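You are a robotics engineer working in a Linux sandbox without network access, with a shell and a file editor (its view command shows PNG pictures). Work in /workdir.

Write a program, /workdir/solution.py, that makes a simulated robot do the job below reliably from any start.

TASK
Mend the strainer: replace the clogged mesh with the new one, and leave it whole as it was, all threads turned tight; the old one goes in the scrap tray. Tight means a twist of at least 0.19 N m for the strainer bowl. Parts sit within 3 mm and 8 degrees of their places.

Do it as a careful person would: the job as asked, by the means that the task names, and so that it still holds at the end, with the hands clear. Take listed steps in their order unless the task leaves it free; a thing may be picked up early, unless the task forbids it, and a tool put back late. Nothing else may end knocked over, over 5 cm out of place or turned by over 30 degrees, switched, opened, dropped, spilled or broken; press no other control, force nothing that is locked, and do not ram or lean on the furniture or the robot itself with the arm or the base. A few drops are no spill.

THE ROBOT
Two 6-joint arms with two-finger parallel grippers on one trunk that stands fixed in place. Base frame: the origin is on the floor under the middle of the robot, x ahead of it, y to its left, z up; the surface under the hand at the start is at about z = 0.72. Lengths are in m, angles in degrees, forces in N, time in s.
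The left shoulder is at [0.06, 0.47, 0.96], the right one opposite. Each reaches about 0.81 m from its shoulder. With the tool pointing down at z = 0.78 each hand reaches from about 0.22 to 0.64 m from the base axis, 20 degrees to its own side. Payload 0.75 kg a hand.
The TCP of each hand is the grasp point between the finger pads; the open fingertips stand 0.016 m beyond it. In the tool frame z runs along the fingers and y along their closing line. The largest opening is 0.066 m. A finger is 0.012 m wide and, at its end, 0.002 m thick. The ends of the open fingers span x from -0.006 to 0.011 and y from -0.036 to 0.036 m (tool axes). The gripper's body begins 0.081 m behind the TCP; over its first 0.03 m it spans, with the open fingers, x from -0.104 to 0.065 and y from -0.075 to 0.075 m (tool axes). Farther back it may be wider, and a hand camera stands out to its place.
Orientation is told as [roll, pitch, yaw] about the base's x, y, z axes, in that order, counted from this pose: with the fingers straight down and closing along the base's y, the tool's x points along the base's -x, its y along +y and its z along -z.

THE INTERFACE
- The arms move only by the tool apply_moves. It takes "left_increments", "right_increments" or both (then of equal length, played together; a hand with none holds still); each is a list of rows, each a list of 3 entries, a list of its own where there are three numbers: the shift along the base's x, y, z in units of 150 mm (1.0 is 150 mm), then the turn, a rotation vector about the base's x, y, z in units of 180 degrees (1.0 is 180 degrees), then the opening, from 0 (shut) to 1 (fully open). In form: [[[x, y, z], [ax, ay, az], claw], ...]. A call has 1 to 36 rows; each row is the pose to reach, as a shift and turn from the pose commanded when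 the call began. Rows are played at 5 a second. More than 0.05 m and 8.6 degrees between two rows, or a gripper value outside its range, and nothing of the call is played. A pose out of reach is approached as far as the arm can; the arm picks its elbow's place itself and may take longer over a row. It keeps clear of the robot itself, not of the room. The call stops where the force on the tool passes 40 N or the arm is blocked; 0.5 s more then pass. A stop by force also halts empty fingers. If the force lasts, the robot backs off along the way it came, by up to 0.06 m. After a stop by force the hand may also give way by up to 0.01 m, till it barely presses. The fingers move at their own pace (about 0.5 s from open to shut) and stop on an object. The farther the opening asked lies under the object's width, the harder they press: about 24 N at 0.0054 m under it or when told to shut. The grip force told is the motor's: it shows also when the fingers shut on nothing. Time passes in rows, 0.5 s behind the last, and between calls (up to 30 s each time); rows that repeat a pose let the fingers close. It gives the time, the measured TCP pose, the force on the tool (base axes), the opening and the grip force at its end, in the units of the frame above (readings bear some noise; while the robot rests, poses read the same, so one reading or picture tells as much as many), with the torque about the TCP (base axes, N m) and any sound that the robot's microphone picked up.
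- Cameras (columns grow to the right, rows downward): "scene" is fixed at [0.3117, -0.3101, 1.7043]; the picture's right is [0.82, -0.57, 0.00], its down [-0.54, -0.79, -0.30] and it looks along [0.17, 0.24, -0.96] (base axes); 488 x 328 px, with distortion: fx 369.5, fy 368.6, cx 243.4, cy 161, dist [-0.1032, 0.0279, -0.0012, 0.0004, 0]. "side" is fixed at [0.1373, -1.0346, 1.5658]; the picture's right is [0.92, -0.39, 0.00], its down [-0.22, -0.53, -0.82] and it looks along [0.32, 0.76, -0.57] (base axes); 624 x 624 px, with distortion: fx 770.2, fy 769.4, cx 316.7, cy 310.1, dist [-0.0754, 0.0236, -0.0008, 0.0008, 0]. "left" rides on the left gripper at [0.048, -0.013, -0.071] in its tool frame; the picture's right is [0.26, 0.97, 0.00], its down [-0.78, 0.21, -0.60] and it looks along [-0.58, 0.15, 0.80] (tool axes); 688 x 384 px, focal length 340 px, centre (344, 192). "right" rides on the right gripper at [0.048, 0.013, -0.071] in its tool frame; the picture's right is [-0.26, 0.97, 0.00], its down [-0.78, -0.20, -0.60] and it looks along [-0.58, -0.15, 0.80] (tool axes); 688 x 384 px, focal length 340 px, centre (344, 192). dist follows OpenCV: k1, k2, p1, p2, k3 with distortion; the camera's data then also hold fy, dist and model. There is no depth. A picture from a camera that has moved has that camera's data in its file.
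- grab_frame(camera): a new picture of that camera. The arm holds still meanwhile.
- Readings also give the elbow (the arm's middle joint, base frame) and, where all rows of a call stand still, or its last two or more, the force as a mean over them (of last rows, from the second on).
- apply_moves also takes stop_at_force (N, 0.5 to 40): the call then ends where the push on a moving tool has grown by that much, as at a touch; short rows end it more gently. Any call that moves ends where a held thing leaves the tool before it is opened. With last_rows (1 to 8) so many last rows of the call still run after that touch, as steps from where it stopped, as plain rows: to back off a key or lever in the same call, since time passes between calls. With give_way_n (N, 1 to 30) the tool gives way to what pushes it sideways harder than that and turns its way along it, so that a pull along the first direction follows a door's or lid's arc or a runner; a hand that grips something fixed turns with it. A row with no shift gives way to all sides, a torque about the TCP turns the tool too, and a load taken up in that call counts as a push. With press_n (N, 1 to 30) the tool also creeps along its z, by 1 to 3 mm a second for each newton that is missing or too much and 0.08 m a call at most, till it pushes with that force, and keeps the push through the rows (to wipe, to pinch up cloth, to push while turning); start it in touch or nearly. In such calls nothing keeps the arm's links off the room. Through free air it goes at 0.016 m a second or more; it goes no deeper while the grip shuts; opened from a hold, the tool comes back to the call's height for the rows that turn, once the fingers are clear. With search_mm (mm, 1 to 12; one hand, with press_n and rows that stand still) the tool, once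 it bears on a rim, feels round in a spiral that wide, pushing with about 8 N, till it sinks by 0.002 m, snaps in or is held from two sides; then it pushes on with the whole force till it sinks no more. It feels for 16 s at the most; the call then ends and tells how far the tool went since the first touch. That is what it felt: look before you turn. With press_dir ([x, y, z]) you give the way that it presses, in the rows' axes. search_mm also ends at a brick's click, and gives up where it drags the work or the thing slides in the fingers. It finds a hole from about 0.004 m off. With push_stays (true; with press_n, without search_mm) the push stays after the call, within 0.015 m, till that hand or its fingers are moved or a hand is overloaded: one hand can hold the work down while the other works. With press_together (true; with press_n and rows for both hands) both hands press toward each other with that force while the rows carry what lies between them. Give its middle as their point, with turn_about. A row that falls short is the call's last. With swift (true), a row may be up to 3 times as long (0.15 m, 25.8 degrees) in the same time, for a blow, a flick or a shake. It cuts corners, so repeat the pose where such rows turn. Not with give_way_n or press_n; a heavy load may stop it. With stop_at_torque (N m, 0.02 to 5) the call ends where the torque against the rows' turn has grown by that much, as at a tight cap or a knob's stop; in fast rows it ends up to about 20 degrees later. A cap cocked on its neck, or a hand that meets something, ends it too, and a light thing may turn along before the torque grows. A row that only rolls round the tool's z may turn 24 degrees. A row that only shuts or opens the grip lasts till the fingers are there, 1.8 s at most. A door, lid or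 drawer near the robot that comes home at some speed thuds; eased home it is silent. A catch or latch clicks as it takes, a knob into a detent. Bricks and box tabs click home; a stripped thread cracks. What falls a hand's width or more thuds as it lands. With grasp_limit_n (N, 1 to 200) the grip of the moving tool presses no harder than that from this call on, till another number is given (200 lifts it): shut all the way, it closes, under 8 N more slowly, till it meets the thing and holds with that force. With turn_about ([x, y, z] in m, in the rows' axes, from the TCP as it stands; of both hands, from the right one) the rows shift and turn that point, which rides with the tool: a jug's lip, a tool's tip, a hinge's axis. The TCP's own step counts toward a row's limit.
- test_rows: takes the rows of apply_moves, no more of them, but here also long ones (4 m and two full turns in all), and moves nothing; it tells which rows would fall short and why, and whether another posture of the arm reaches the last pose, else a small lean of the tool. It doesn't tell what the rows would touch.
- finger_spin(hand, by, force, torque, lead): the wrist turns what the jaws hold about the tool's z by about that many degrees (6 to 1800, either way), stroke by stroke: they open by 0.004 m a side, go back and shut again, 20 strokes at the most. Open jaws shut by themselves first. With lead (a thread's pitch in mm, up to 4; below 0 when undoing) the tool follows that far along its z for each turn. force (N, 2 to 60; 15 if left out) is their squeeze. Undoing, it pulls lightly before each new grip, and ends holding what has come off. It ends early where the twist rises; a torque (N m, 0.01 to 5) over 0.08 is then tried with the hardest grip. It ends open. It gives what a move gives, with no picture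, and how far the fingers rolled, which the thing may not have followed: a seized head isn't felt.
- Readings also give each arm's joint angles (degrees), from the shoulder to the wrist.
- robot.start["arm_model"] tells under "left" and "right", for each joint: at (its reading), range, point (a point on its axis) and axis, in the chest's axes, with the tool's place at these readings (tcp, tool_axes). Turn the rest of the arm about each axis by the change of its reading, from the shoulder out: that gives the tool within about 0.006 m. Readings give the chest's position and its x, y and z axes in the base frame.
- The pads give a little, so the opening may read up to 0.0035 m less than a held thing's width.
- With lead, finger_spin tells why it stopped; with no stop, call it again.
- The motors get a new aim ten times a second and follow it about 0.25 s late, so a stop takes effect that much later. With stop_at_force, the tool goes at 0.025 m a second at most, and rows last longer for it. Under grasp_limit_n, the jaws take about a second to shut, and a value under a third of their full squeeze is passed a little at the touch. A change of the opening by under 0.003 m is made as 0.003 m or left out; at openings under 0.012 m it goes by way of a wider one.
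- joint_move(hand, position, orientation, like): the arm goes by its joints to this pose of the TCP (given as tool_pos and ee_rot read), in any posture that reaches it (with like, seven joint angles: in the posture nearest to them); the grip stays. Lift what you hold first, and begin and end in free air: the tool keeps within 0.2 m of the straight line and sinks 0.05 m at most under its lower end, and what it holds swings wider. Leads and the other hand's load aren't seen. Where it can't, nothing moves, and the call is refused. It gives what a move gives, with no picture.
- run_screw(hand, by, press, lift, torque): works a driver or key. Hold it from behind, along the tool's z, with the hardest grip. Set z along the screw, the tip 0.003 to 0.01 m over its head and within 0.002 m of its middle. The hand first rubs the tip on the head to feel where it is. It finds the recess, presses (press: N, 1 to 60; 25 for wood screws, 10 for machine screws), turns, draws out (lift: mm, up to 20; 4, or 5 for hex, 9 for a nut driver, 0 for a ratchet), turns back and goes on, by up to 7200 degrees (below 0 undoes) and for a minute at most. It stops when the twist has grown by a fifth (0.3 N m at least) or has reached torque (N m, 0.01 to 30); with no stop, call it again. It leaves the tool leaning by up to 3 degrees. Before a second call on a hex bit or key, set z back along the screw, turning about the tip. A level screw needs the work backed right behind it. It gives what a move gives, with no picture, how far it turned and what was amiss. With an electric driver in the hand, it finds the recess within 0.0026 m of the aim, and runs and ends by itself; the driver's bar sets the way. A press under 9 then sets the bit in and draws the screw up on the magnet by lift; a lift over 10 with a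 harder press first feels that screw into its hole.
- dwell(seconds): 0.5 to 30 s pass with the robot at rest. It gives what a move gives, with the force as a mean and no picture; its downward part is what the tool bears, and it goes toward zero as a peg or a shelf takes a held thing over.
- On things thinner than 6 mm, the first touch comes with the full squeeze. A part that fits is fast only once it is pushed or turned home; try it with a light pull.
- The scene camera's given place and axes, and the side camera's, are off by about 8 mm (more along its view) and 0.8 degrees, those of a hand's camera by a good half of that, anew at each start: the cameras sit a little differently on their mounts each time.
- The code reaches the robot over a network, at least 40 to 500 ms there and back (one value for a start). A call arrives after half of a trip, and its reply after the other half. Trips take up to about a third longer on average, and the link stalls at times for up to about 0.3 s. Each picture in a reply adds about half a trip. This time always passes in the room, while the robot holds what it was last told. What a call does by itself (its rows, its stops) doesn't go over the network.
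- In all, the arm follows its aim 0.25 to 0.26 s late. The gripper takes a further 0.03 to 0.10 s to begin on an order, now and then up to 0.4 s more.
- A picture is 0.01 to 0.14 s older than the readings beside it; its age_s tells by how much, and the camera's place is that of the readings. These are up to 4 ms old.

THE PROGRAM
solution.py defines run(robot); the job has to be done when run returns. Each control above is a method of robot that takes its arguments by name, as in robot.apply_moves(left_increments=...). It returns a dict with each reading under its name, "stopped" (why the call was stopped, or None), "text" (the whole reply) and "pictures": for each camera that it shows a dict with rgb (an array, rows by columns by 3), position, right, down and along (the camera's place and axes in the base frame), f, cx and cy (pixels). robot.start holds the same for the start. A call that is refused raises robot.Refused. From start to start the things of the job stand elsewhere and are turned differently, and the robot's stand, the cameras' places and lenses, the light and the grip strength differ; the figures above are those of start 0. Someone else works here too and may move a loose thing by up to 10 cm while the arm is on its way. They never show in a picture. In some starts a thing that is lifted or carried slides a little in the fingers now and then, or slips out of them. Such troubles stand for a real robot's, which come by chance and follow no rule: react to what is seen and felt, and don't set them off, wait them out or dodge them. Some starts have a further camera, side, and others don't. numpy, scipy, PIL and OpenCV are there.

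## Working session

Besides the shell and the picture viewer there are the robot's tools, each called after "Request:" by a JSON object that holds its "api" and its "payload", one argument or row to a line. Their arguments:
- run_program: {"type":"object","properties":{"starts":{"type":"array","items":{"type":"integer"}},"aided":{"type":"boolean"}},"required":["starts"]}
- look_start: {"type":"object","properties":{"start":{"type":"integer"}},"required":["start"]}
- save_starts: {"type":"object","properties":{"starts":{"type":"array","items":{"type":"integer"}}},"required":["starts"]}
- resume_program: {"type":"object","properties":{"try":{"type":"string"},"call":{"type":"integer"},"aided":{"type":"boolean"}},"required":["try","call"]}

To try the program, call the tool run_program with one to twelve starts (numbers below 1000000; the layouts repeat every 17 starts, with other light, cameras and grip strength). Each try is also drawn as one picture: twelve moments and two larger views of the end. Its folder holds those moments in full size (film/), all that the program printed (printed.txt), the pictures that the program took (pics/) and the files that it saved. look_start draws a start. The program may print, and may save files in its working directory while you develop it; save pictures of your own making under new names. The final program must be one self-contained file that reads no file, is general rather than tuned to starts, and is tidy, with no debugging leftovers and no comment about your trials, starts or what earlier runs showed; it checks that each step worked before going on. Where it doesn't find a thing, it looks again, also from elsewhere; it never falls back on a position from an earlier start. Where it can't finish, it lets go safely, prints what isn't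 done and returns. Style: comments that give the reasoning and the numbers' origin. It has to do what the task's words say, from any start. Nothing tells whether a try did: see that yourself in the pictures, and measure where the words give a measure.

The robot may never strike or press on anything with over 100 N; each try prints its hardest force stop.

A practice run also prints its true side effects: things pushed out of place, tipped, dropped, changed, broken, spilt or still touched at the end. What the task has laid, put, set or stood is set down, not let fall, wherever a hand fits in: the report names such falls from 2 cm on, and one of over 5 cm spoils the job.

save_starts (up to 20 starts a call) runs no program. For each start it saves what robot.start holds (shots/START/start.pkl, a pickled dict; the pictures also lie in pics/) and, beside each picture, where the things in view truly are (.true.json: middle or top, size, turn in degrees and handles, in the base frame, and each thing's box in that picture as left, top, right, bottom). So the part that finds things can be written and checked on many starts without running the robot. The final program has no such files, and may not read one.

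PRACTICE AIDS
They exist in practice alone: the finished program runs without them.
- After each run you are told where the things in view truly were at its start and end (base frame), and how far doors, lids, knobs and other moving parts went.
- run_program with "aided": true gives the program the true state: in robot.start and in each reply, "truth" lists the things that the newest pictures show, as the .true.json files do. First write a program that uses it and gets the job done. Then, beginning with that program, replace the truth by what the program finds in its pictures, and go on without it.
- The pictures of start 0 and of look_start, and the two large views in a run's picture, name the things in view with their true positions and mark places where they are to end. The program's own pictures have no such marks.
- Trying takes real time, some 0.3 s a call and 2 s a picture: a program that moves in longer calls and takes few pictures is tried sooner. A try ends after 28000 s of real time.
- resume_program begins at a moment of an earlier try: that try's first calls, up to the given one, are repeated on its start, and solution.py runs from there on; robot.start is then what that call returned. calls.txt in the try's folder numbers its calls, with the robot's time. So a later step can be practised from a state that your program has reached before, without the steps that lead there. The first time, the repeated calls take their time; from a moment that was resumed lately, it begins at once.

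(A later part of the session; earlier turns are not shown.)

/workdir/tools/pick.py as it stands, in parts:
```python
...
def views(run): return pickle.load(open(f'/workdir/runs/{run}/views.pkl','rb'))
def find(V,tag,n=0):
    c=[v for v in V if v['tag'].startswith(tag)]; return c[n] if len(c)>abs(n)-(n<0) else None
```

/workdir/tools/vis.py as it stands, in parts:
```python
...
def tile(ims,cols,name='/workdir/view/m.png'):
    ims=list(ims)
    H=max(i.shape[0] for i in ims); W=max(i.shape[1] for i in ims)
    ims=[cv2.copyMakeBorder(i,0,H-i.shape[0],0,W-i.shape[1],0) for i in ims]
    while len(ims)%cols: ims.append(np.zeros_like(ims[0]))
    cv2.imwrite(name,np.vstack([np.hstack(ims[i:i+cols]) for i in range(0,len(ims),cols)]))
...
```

```bash
cd /workdir; cat tools/devlog.py tools/vis.py tools/pick.py tools/vw.py tools/ov.py tools/col.py tools/ev.sh tools/last.sh; ls runs; nproc; free -g; python3 -c "import numpy,scipy,cv2;print(numpy.__version__,scipy.__version__,cv2.__version__)"; ls shots/0 shots/0/pics; python3 -c "
import json;d=json.load(open('shots/0/pics/000_scene.true.json'));print(json.dumps(d)[:3500])"
```

```text
import pickle, numpy as np, time
np.set_printoptions(precision=2,suppress=True,linewidth=200)
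LOG=[]
class Logged:
    def __init__(s,robot): s.r=robot; s.start=robot.start; s.Refused=robot.Refused; s.n=0; s.truth={}; s.note(robot.start)
    def note(s,r):
        for t in r.get('truth',[]) or []:
            if 'centre' in t: s.truth[t['name']]=t
    def __getattr__(s,k):
        f=getattr(s.r,k)
        def g(**kw):
            r=f(**kw); s.n+=1; s.note(r); LOG.append((k,kw,{a:b for a,b in r.items() if a!='pictures'})); return r
        return g
    def tr(s,*names):
        return {n:(s.truth[n]['centre'],s.truth[n]['yaw'],s.truth[n]['tilt']) for n in names}
import numpy as np, cv2, pickle, json, glob
from scipy.spatial.transform import Rotation as Rot
class Cam:
    def __init__(s,pic):
        s.rgb=pic.get('rgb'); s.p=np.array(pic['position'],float)
        M=np.array([pic['right'],pic['down'],pic['along']],float); u,_,v=np.linalg.svd(M); s.M=u@v
        s.f=np.array([pic['f'],pic.get('fy',pic['f'])]); s.c=np.array([pic['cx'],pic['cy']]); s.dist=np.array(pic.get('dist',np.zeros(5)),float)
    def project(s,P):
        q=(np.asarray(P,float)-s.p)@s.M.T; z=np.maximum(q[...,2:],1e-3); n=q[...,:2]/z
        if s.dist.any():
            k1,k2,p1,p2,k3=s.dist; x,y=n[...,0],n[...,1]; r=x*x+y*y; g=1+k1*r+k2*r*r+k3*r**3
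            n=np.stack([x*g+2*p1*x*y+p2*(r+2*x*x),y*g+p1*(r+2*y*y)+2*p2*x*y],-1)
        return n*s.f+s.c
    def ray(s,px):
        n=(np.asarray(px,float)-s.c)/s.f
        if s.dist.any(): n=cv2.undistortPoints(n.reshape(-1,1,2),np.eye(3),s.dist).reshape(n.shape)
        d=np.concatenate([n,np.ones(n.shape[:-1]+(1,))],-1)@s.M
        return d/np.linalg.norm(d,axis=-1,keepdims=True)
    def on(s,px,z):
        d=s.ray(px); return s.p+d*((z-s.p[2])/d[...,2:])
def circle(c,r,n=60):
    a=np.linspace(0,2*np.pi,n+1); return np.array(c)+r*np.stack([np.cos(a),np.sin(a),0*a],-1)
def rect(c,hx,hy,n=20):
    C=np.array([[-hx,-hy,0],[hx,-hy,0],[hx,hy,0],[-hx,hy,0],[-hx,-hy,0]])+c
    return np.vstack([np.linspace(C[i],C[i+1],n) for i in range(4)])
def draw(im,cam,P,sc=1,col=(0,255,0)):
    ok=((P-cam.p)@cam.M[2])>0.01
    q=(cam.project(P)+0.5)*sc-0.5
    for i in range(len(q)-1):
        if ok[i] and ok[i+1] and np.abs(q[i:i+2]).max()<2e4: cv2.line(im,tuple((q[i]*16).astype(int)),tuple((q[i+1]*16).astype(int)),col,1,cv2.LINE_AA,4)
def big(cam,sc): return cv2.resize(cam.rgb[:,:,::-1],None,fx=sc,fy=sc,interpolation=cv2.INTER_CUBIC)
def tile(ims,cols,name='/workdir/view/m.png'):
    ims=list(ims)
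    H=max(i.shape[0] for i in ims); W=max(i.shape[1] for i in ims)
    ims=[cv2.copyMakeBorder(i,0,H-i.shape[0],0,W-i.shape[1],0) for i in ims]
    while len(ims)%cols: ims.append(np.zeros_like(ims[0]))
    cv2.imwrite(name,np.vstack([np.hstack(ims[i:i+cols]) for i in range(0,len(ims),cols)]))
def truth(s):
    T={}
    for f in glob.glob(f'/workdir/shots/{s}/pics/*.true.json'):
        for t in json.load(open(f))['things']:
            if 'centre' in t: T[t['name']]=np.array(t['centre'])
    return T
def start(s): return pickle.load(open(f'/workdir/shots/{s}/start.pkl','rb'))
import sys; sys.path.insert(0,'/workdir/tools')
from vis import *
def views(run): return pickle.load(open(f'/workdir/runs/{run}/views.pkl','rb'))
def find(V,tag,n=0):
    c=[v for v in V if v['tag'].startswith(tag)]; return c[n] if len(c)>abs(n)-(n<0) else None
import sys; sys.path.insert(0,'/workdir/tools')
from vis import *
V=pickle.load(open(f'/workdir/runs/{sys.argv[1]}/views.pkl','rb')); sc=float(sys.argv[2]); cols=int(sys.argv[3])
ims=[]
for i in sys.argv[4:]:
    im=cv2.resize(V[int(i)]['picture']['rgb'][:,:,::-1],None,fx=sc,fy=sc,interpolation=cv2.INTER_CUBIC if sc>=1 else cv2.INTER_AREA); cv2.putText(im,i,(5,20),0,.6,(0,255,255),2); ims.append(im)
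tile(ims,cols)
import sys; sys.path.insert(0,'/workdir/tools')
from exp import *
import vis
def overlay(v,sc=2,extra=()):
    view=View(v['picture'],v['pose']); im=cv2.resize(v['picture']['rgb'][:,:,::-1],None,fx=sc,fy=sc,interpolation=cv2.INTER_CUBIC)
    def dots(P,col):
        for q in (view.project(P)+.5)*sc-.5:
            if np.abs(q).max()<1e4: cv2.circle(im,tuple((q*16).astype(int)),12,col,-1,cv2.LINE_AA,4)
    dots(board_edges(view.pose[:3,3])[0],(0,255,0)); dots(apply(v['stand'],stand_edges(apply(np.linalg.inv(v['stand']),view.pose[:3,3]))[0]),(0,255,0))
    for c,r in extra: dots(apply(v['stand'],vis.circle(c,r,40)),(0,0,255))
    return im
if __name__=='__main__':
    V=pickle.load(open(f'/workdir/runs/{sys.argv[1]}/views.pkl','rb'))
    vis.tile([overlay(V[int(i)],1.4,[([0,0,.865],.007),([0,0,.852],.016),([0,0,.875],.025),([0,0,.786],.025)]) for i in sys.argv[2:]],2)
import sys; sys.path.insert(0,'/workdir/tools')
from exp import *
import vis
C={}
def feat(rgb,wood):
    l=np.log(rgb+10)-np.log(wood+10); return np.c_[l[:,1],l[:,0]-l[:,1],l[:,2]-l[:,1]]
def grid(x0,x1,y0,y1,z): return np.array([[x,y,z] for x in np.linspace(x0,x1,14) for y in np.linspace(y0,y1,14)])
for run in sorted(glob.glob('/workdir/runs/02[245]_*')):
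    V=pickle.load(open(run+'/views.pkl','rb'))
    for v in V:
        if v['hand']=='scene' or 'S' not in v: continue
        view=View(v['picture'],v['pose']); view.image=cv2.GaussianBlur(view.image,(0,0),1.0); eye=view.pose[:3,3]
        hid=shadow_mask(view,[apply(v['tool'],f) for f in finger_solids(v['opening'])],6)
        def col(P,n=8):
            px=view.project(P); ok=view.contains(px)&~covered(hid,px)
            return sample(view.image,px[ok]) if ok.sum()>=n else None
        B=np.vstack([grid(-.1,.18,.1,.36,.732),grid(-.1,-.07,-.36,.36,.732),grid(.14,.18,-.36,.36,.732),grid(-.1,0,-.36,-.1,.732)]); w=col(B,25)
        if w is None: continue
        wood=np.median(w,0)
        def add(k,P,n=6):
            c=col(P,n)
            if c is not None: C.setdefault(k,[]).append(np.median(feat(c,wood),0))
        C.setdefault('woodabs',[]).append(feat(wood[None],np.zeros(3)+118)[0]); C.setdefault('woodpix',[]).extend(feat(w[::20],wood))
        add('table',grid(.2,.24,-.4,.4,.72)); add('plate',np.vstack([grid(.035,.055,-.08,-.04,.744),grid(.035,.055,.04,.08,.744)]),60); add('tray',grid(.02,.06,-.31,-.19,.736),60)
        for name,h in(('mesh plug',.025),('new mesh',.066),('clogged mesh',.066),('strainer bowl',.089)):
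            t=v['truth'].get(name)
            if not t or 'box' not in t: continue
            c=np.array(t['centre'])-v['S']; f=c-UP*h/2; e=eye-f; toward=unit(np.r_[e[:2],0]); obl=angle_between(e,UP)
            onb=f[2]<.74 and v.get('held') is None
            if t['tilt']>80 and name!='mesh plug': add(name+' lying',c+np.vstack([ring(.005,0),ring(.009,0)])); continue
            if t['tilt']>3 or not (v['tag'].endswith(name) or onb and v['tag']=='survey'): continue
            if name=='mesh plug': add(name,f+ring(.012,.012))
            elif name=='strainer bowl':
                if onb: add('glass top',f+ring(.012,.089))
                if onb and obl>25: add('glass side',f+toward*.024+np.outer(np.linspace(.03,.06,9),UP)); add('collar',f+toward*.025+np.outer(np.linspace(.003,.009,9),UP))
            else:
                add(name+' rim',f+ring(.013,.066)); add(name+' bore',f+ring(.004,.066))
                if obl>18: add(name+(' side steep' if obl<30 else ' side'),f+toward*.014+np.outer(np.linspace(.03,.055,9),UP))
for k,c in C.items():
    c=np.array(c); print(f'{k:26s}{len(c):5d}',*[np.percentile(c[:,i],[5,50,95]) for i in range(3)])
#!/bin/bash
for d in /workdir/runs/$1_*; do echo "## $(basename $d)"; sed -e 's/  */ /g' -e 's/\[ /[/g' -e 's/ \]/]/g' -e 's/array//g' $d/printed.txt | grep -E "${2:-EVENT |TROUBLE|Error|FINAL|TIGHT}" | cut -c1-${3:-220}; done
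#!/bin/bash
# print the newest run's output, compactly
d=$(ls -dt /workdir/runs/* | head -${2:-1} | tail -1); echo $d; sed -e 's/  */ /g' -e 's/\[ /[/g' -e 's/ \]/]/g' -e 's/"[a-z]* joints allow[^"]*"//' $d/printed.txt | grep -vE "${1:-^ZZZ}" | cut -c1-250
002_start3
005_start1
005_start2
005_start5
006_start1
006_start3
006_start8
007_start3
008_start1
008_start22
008_start3
009_start3
010_start3
011_start3
012_start3
013_start3
014_start3
015_start3
016_start3
017_start3
018_start3
019_start22
020_start3
021_start3
022_start0
022_start3
023_start4
024_start100
024_start101
024_start104
024_start107
024_start111
024_start112
025_start120
025_start121
025_start122
025_start128
2
               total        used        free      shared  buff/cache   available
Mem:               3           0           3           0           0           3
Swap:              0           0           0
2.3.5 1.16.1 4.12.0
shots/0:
pics
start.pkl

shots/0/pics:
000_left.json
000_left.png
000_left.true.json
000_right.json
000_right.png
000_right.true.json
000_scene.json
000_scene.png
000_scene.true.json
000_side.json
000_side.png
000_side.true.json
{"time_s": 0.0, "things": [{"name": "new mesh", "centre": [0.463, 0.127, 0.765], "size": [0.029, 0.029, 0.066], "yaw": 153.0, "tilt": 0, "foot_top_z": [0.732, 0.798], "box": [192, 99, 205, 119]}, {"name": "mesh plug", "centre": [0.513, -0.08, 0.852], "size": [0.032, 0.032, 0.025], "yaw": -90.0, "tilt": 0, "foot_top_z": [0.84, 0.865], "box": [250, 142, 263, 154]}, {"name": "strainer bowl", "centre": [0.513, -0.08, 0.831], "size": [0.05, 0.05, 0.089], "yaw": -90.0, "tilt": 0, "foot_top_z": [0.786, 0.875], "box": [245, 134, 267, 165]}, {"name": "clogged mesh", "centre": [0.513, -0.08, 0.815], "size": [0.029, 0.029, 0.066], "yaw": -90.0, "tilt": 0, "foot_top_z":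 [0.782, 0.848], "box": [250, 151, 260, 159]}, {"name": "scrap tray", "top": [0.583, -0.33, 0.736], "size": [0.134, 0.114], "yaw": -90.0}, {"name": "strainer stand", "centre": [0.513, -0.08, 0.765], "size": [0.17, 0.12, 0.066], "yaw": -90.0, "tilt": 0, "foot_top_z": [0.732, 0.798], "box": [220, 126, 274, 198]}, {"name": "strainer kit board", "centre": [0.553, -0.08, 0.732], "size": [0.74, 0.3, 0.024], "yaw": -90.0, "tilt": 0, "foot_top_z": [0.72, 0.744], "box": [169, 36, 390, 300]}, {"name": "scrap tray", "centre": [0.583, -0.33, 0.744], "size": [0.14, 0.12, 0.025], "yaw": -90.0, "tilt": 0, "foot_top_z": [0.732, 0.757], "box": [298, 187, 365, 256]}]}
```

View /workdir/start0/pics/000_side.png

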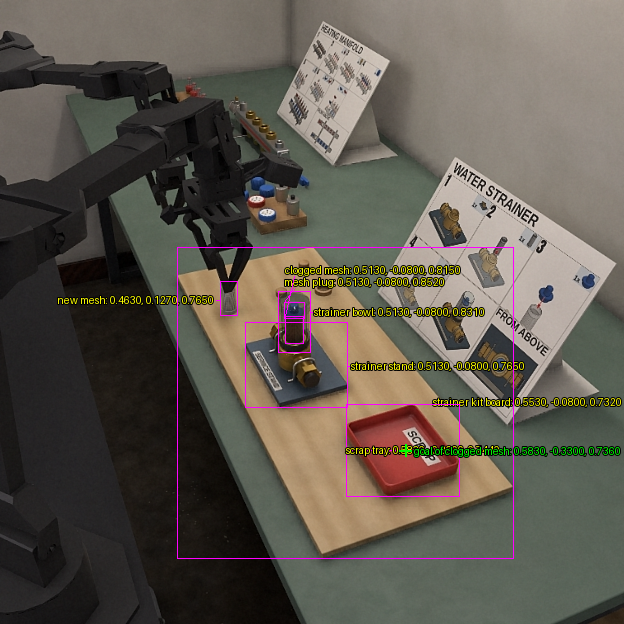

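View /workdir/start0/pics/000_scene.png

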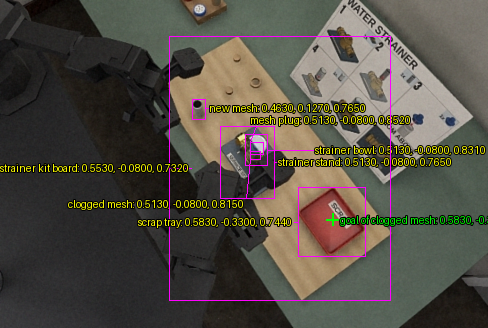

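```bash
cd /workdir; sed -i "s/if not t or 'box' not in t: continue/if not t: continue/" tools/col.py; python3 tools/col.py; python3 - <<'E'
import sys; sys.path.insert(0,'/workdir/tools')
from pick import *
V=views('024_start101')
print([(i,v['tag']) for i,v in enumerate(V)])
E
```

```text
woodabs                     664 [-0.13  0.15  0.38] [0.06 0.18 0.23] [-0.36 -0.3  -0.21]
woodpix                    6904 [-0.63  0.    0.25] [-0.18 -0.    0.11] [-0.07  0.    0.17]
table                       149 [-0.43 -0.27 -0.04] [-0.28 -0.27 -0.14] [0.1  0.17 0.21]
plate                       392 [-0.65 -0.39 -0.07] [-0.28 -0.25 -0.11] [0.25 0.35 0.38]
glass top                    33 [-0.64 -0.4  -0.26] [-0.26 -0.13 -0.09] [0.06 0.11 0.21]
mesh plug                   146 [-0.95 -0.6  -0.33] [-0.6  -0.55 -0.44] [0.71 0.76 0.79]
tray                        128 [-0.96 -0.8  -0.51] [0.52 0.76 0.88] [0.04 0.16 0.22]
clogged mesh rim             70 [-1.17 -0.68 -0.46] [0.11 0.22 0.28] [-0.23 -0.15 -0.04]
clogged mesh bore            70 [-2.54 -2.4  -1.8 ] [0.13 0.32 0.67] [-0.06  0.14  0.25]
clogged mesh side steep      36 [-1.13 -0.73 -0.25] [0.1  0.28 0.49] [-0.52 -0.12  0.05]
new mesh rim                110 [-0.52 -0.    0.17] [-0.17 -0.15 -0.1 ] [0.21 0.28 0.31]
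new mesh bore               110 [-2.02 -1.32 -0.82] [-0.16 -0.05  0.04] [-0.23  0.13  0.28]
new mesh lying                7 [0.01 0.06 0.1 ] [-0.16 -0.15 -0.15] [0.28 0.29 0.3 ]
new mesh side                 9 [-0.43 -0.29 -0.21] [-0.12 -0.1  -0.07] [0.18 0.21 0.24]
strainer bowl lying          26 [-0.54 -0.38 -0.21] [-0.16 -0.15 -0.14] [0.1  0.13 0.17]
new mesh side steep           4 [-0.26 -0.2  -0.13] [-0.09 -0.08 -0.06] [0.13 0.17 0.19]
clogged mesh lying            4 [-0.73 -0.7  -0.6 ] [0.23 0.32 0.37] [-0.36 -0.18  0.11]
[(0, ''), (1, ''), (2, 'scene start'), (3, 'over strainer bowl'), (4, 'over strainer bowl'), (5, 'stroke strainer bowl'), (6, 'stroke strainer bowl'), (7, 'stroke strainer bowl'), (8, 'stroke strainer bowl'), (9, 'turned strainer bowl'), (10, 'after strainer bowl'), (11, 'far strainer bowl'), (12, 'over strainer bowl'), (13, 'around strainer bowl'), (14, 'gripped strainer bowl'), (15, 'lifted strainer bowl'), (16, 'carried strainer bowl'), (17, 'hover strainer bowl'), (18, 'released strainer bowl'), (19, 'after strainer bowl'), (20, 'far mesh plug'), (21, 'over mesh plug'), (22, 'around mesh plug'), (23, 'gripped mesh plug'), (24, 'lifted mesh plug'), (25, 'carried mesh plug'), (26, 'hover mesh plug'), (27, 'released mesh plug'), (28, 'after mesh plug'), (29, 'far clogged mesh'), (30, 'over clogged mesh'), (31, 'around clogged mesh'), (32, 'gripped clogged mesh'), (33, 'lifted clogged mesh'), (34, 'carried clogged mesh'), (35, 'hover clogged mesh'), (36, 'released clogged mesh'), (37, 'after clogged mesh'), (38, 'scene mid'), (39, 'far new mesh'), (40, 'over new mesh'), (41, 'around new mesh'), (42, 'gripped new mesh'), (43, 'lifted new mesh'), (44, 'carried new mesh'), (45, 'hover new mesh'), (46, 'entered new mesh'), (47, 'down new mesh'), (48,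 'released new mesh'), (49, 'after new mesh'), (50, 'far mesh plug'), (51, 'over mesh plug'), (52, 'around mesh plug'), (53, 'gripped mesh plug'), (54, 'lifted mesh plug'), (55, 'carried mesh plug'), (56, 'hover mesh plug'), (57, 'entered mesh plug'), (58, 'down mesh plug'), (59, 'released mesh plug'), (60, 'after mesh plug'), (61, 'far strainer bowl'), (62, 'over strainer bowl'), (63, 'around strainer bowl'), (64, 'gripped strainer bowl'), (65, 'lifted strainer bowl'), (66, 'carried strainer bowl'), (67, 'hover strainer bowl'), (68, 'entered strainer bowl'), (69, 'down strainer bowl'), (70, 'released strainer bowl'), (71, 'after strainer bowl'), (72, 'over strainer bowl'), (73, 'over strainer bowl'), (74, 'stroke strainer bowl'), (75, 'stroke strainer bowl'), (76, 'stroke strainer bowl'), (77, 'stroke strainer bowl'), (78, 'tight strainer bowl'), (79, 'turned strainer bowl'), (80, 'after strainer bowl'), (81, 'scene late')]
```

```bash
cd /workdir; python3 tools/vw.py 024_start101 0.62 4 3 4 5 10 11 12 13 14 15 16 17 19 20 21 22 23 24 25 26 28; cp view/m.png view/m1.png; python3 tools/vw.py 024_start101 0.62 4 29 30 31 32 33 34 35 37 39 40 41 42 43 44 45 46 47 48 49 50;  cp view/m.png view/m2.png
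```

```text
(no output)
```

View /workdir/view/m1.png

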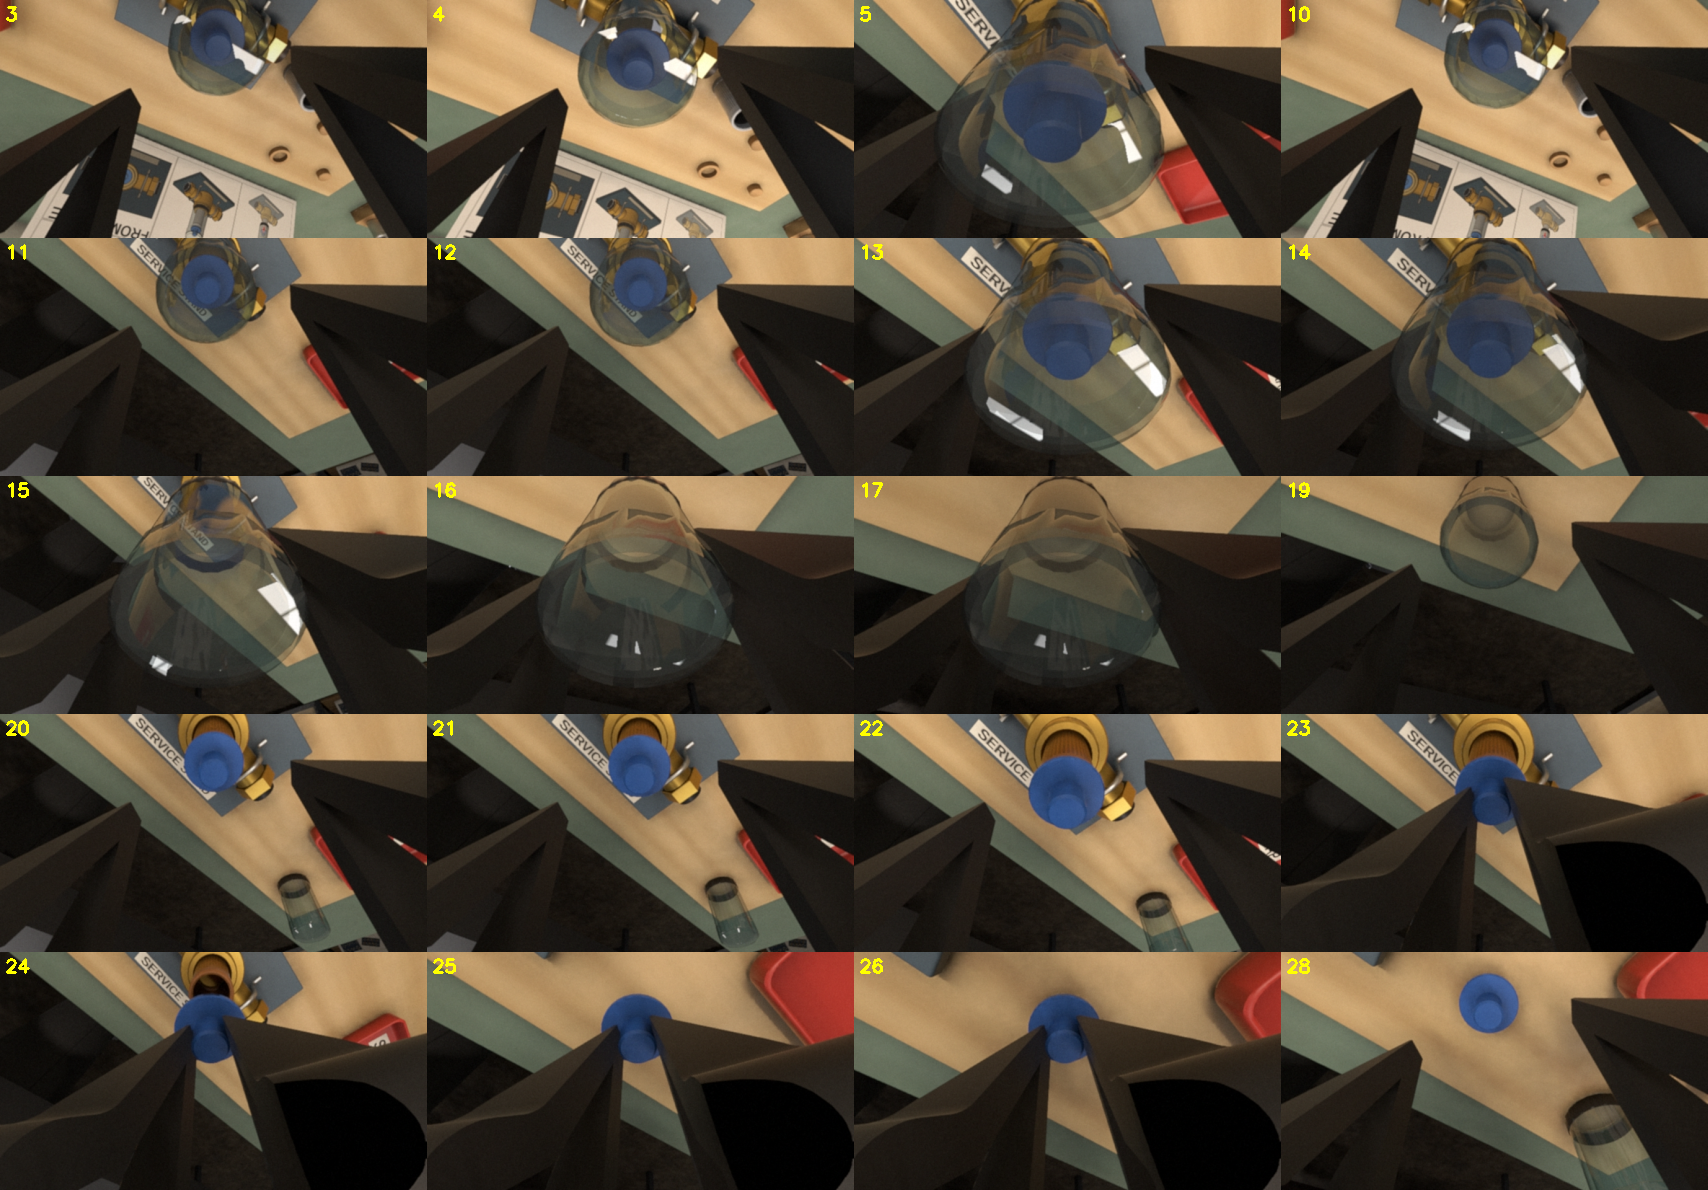

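View /workdir/view/m2.png

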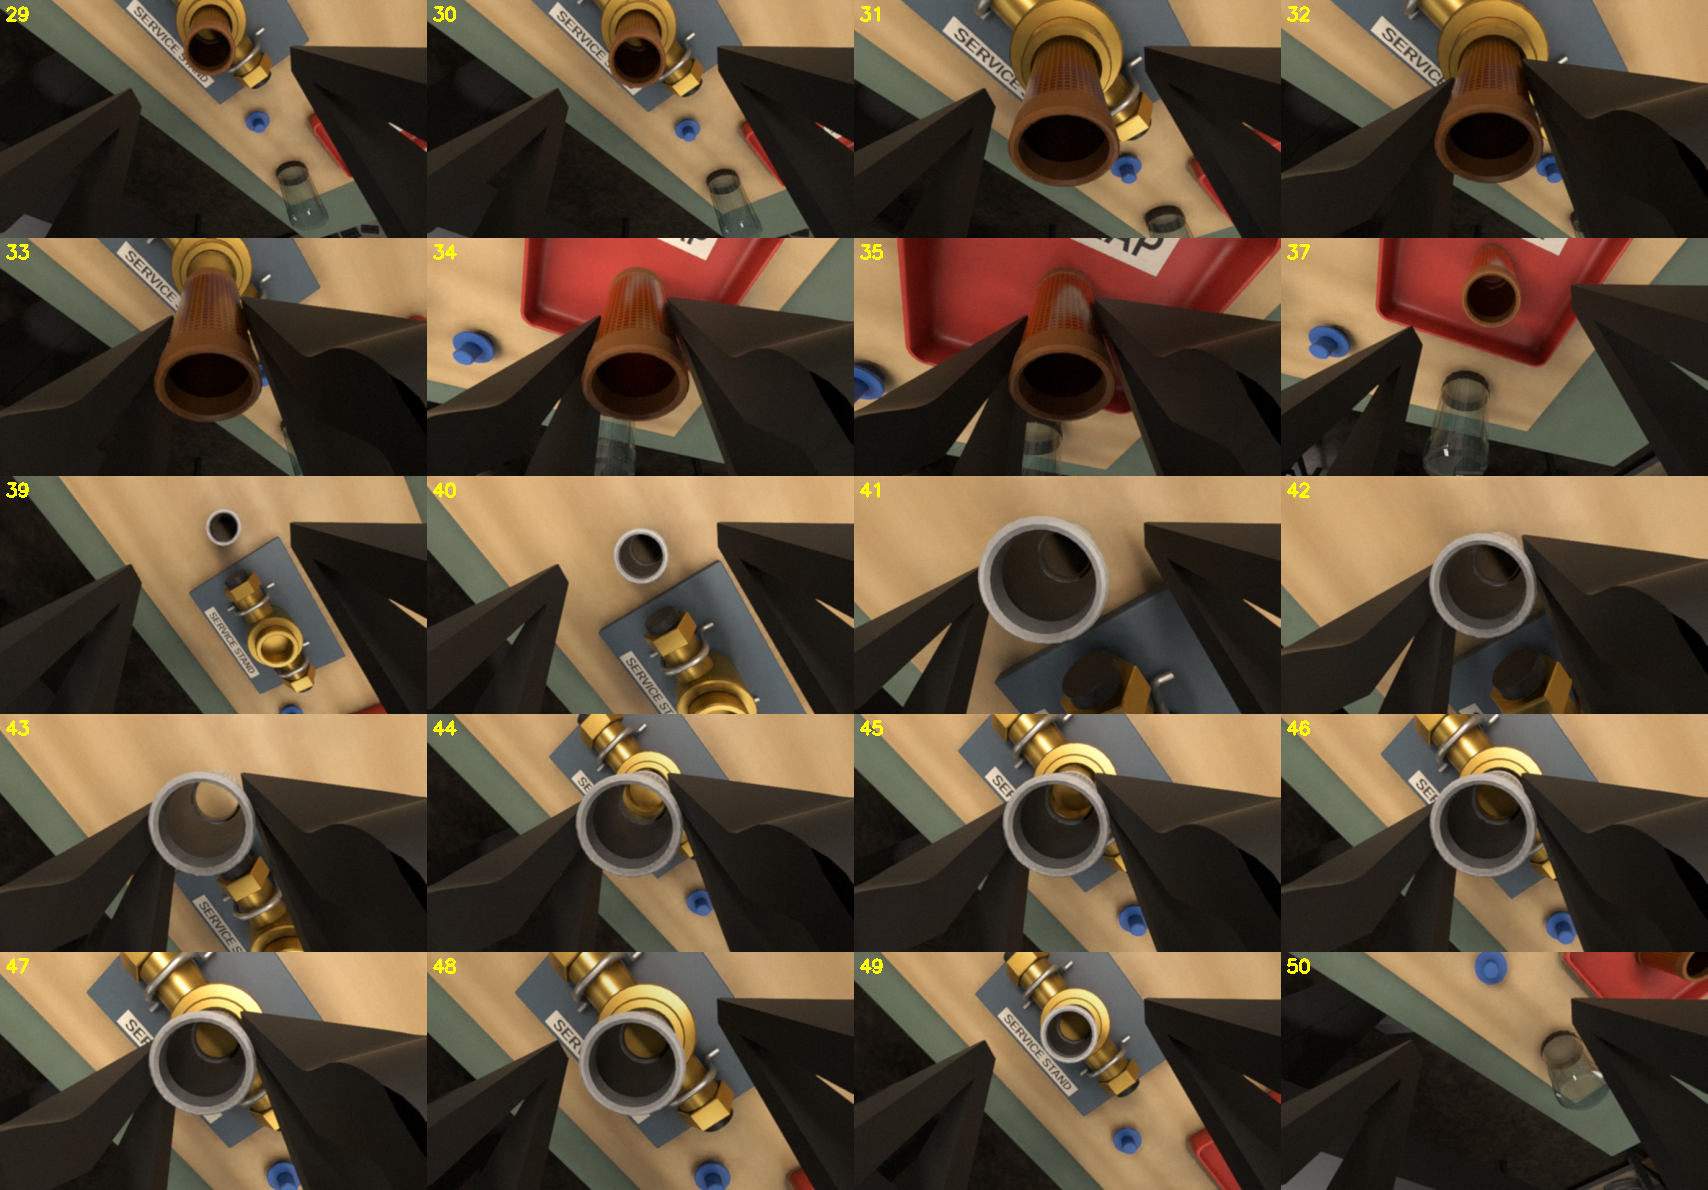

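```bash
cd /workdir; cat runs/024_start10[147]/printed.txt runs/023_*/printed.txt | grep -oE "look#.* hits [0-9]+ / [0-9]+" | python3 -c "
import sys,numpy as np,collections
D=collections.defaultdict(list)
for l in sys.stdin:
    w=l.split(); D[' '.join(w[3:-5])].append((int(w[-3]),int(w[-1])))
for k,v in D.items(): print(k,' '.join(f'{a}/{b}' for a,b in v[:9]))
" | cut -c1-110; tools/ev.sh 024 'swing.*Mz|TIGHT' 400 | sed -e 's/foot.*Mz/Mz/' | awk '/^##/{printf "\n%s ",$2;next} /TIGHT/{printf "%s",$0;next} {printf "%s ",$5}'
```

```text
 172/175 240/255 262/266 232/233 261/268 106/123 185/220 209/218
over strainer bowl 132/134 120/137 176/190 43/43 135/139 124/136 136/150 123/148 185/202
stroke strainer bowl 103/166 108/166 114/170 119/175 43/105 45/99 40/95 40/95 125/179
turned strainer bowl 106/128 50/68 113/138 48/65 116/138 119/143 124/160 66/176
after strainer bowl 135/141 45/45 177/189 87/96 150/155 47/47 183/198 86/94 145/146
far strainer bowl 180/193 43/45 182/199 188/200 48/49 187/200 49/49
around strainer bowl 126/179 31/33 135/186 135/184 34/35 134/184 33/35
gripped strainer bowl 82/82 10/10 99/99 97/99 15/15 96/96 15/15
lifted strainer bowl 54/54 17/17 84/87 24/24 74/74 23/23
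carried strainer bowl 19/19 55/55 25/25 85/85 22/22 71/71
hover strainer bowl 13/13 78/78 19/19 97/97 18/18 92/93
released strainer bowl 33/34 129/183 34/35 134/183 32/34 131/185
far mesh plug 178/186 50/53 181/196 47/50 185/195 50/51
over mesh plug 172/188 48/49 171/197 47/50 187/199 49/50
around mesh plug 149/184 31/33 152/188 39/41 154/190 36/40
gripped mesh plug 100/100 18/21 114/114 23/26 113/116 22/26
lifted mesh plug 91/91 22/22 106/106 28/28 108/108 28/28
carried mesh plug 22/22 90/91 28/28 106/106 29/31 107/107
hover mesh plug 19/21 101/101 23/25 111/111 23/27 114/114
released mesh plug 34/36 159/191 40/41 157/191 37/40 159/191
after mesh plug 46/49 182/188 52/52 179/195 51/54 175/196
far clogged mesh 183/191 187/196 191/198
over clogged mesh 177/189 176/194 186/197
around clogged mesh 93/134 100/134 114/149
gripped clogged mesh 89/89 103/106 101/104
lifted clogged mesh 99/101 115/115 114/115
carried clogged mesh 31/31 37/38 36/36
hover clogged mesh 21/23 24/25 23/23
released clogged mesh 29/33 32/32 31/34
after clogged mesh 45/46 53/53 47/47
far new mesh 218/227 128/128 77/82
over new mesh 150/154 48/51 51/51
around new mesh 22/35 28/29 21/21
gripped new mesh 15/15 25/27 13/13
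lifted new mesh 73/73 55/57 40/41
carried new mesh 93/93 78/78 100/100
hover new mesh 92/92 81/81 105/109 91/108 88/94
entered new mesh 89/89 87/87 105/108 94/107 88/98
down new mesh 91/91 90/91 100/106 91/105 92/97
released new mesh 101/138 112/135 125/136
after new mesh 172/172 173/173 179/187
entered mesh plug 101/101 114/114 115/115
down mesh plug 101/101 113/113 113/113
entered strainer bowl 80/80 97/99 96/96
down strainer bowl 81/81 98/98 90/95
tight strainer bowl 33/48 38/48 102/125
stop strainer bowl 79/79
lost strainer bowl 154/162

024_start100 0.04 -0.02 0.04 0.04 0.00 0.01 -0.04 -0.04 -0.05 -0.06 -0.11 -0.05 -0.03 -0.06 0.03 -0.08 -0.11 -0.22 -0.21 -0.38 TIGHT at 1134
024_start101 0.04 0.02 0.01 -0.01 -0.02 -0.02 -0.01 -0.04 -0.05 -0.09 -0.12 -0.27 -0.33 TIGHT at 1092
024_start104 0.01 0.06 0.08 -0.02 0.01 -0.06 -0.00 -0.00 -0.10 -0.19 -0.23 -0.33 TIGHT at 1086
024_start107 0.05 0.06 0.04 0.03 -0.02 -0.02 -0.03 -0.08 -0.06 -0.03 -0.06 -0.07 0.01 -0.11 -0.05 -0.04 -0.05 -0.07 -0.08 -0.01 -0.09 -0.21 -0.19 -0.30 TIGHT at 1158
024_start111 -0.02 -0.38 
024_start112 0.03 0.04 -0.05 -0.01 
```

```bash
cd /workdir; python3 - <<'E'
import sys; sys.path.insert(0,'/workdir/tools')
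from pick import *
ims=[]
for r in ('025_start120','025_start121','025_start122','025_start128'):
    V=views(r); print(r,[(i,v['tag']) for i,v in enumerate(V) if v['tag'].startswith(('surv','dropp'))])
V=views('025_start120')
for r,t,n in (('025_start120','survey',0),('025_start120','survey',-1),('025_start121','survey',-2),('025_start122','survey',-1),('025_start128','survey',-2),('025_start121','dropped strainer',0)):
    v=find(views(r),t,n); ims.append(v['picture']['rgb'][:,:,::-1]); print(v['pose'][:3,3])
tile(ims,2)
E
```

```text
025_start120 [(3, 'survey'), (4, 'survey'), (5, 'survey'), (17, 'dropped strainer bowl'), (21, 'dropped mesh plug'), (25, 'dropped clogged mesh'), (29, 'dropped new mesh'), (30, 'survey'), (31, 'survey'), (32, 'survey'), (33, 'survey'), (34, 'survey'), (35, 'survey'), (36, 'survey'), (37, 'survey')]
025_start121 [(3, 'survey'), (4, 'survey'), (5, 'survey'), (17, 'dropped strainer bowl'), (21, 'dropped mesh plug'), (25, 'dropped clogged mesh'), (29, 'dropped new mesh'), (30, 'survey'), (31, 'survey'), (32, 'survey'), (33, 'survey'), (34, 'survey'), (35, 'survey'), (36, 'survey'), (37, 'survey')]
025_start122 [(3, 'survey'), (4, 'survey'), (5, 'survey'), (17, 'dropped strainer bowl'), (21, 'dropped mesh plug'), (25, 'dropped clogged mesh'), (29, 'dropped new mesh'), (30, 'survey'), (31, 'survey'), (32, 'survey'), (33, 'survey'), (34, 'survey'), (35, 'survey'), (36, 'survey'), (37, 'survey')]
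025_start128 [(3, 'survey'), (4, 'survey'), (5, 'survey'), (23, 'dropped strainer bowl'), (27, 'dropped mesh plug'), (31, 'dropped clogged mesh'), (35, 'dropped new mesh'), (36, 'survey'), (37, 'survey'), (38, 'survey'), (39, 'survey'), (40, 'survey'), (41, 'survey'), (42, 'survey'), (43, 'survey')]
[-0.14472655  0.27586746  1.02722152]
[-0.00381104 -0.14881609  0.92974061]
[ 0.0790204  -0.13907117  0.93493822]
[-0.00215318 -0.15385848  0.92134165]
[ 0.08285398 -0.13233697  0.93702942]
[ 0.07251846 -0.15157765  0.96664191]
```

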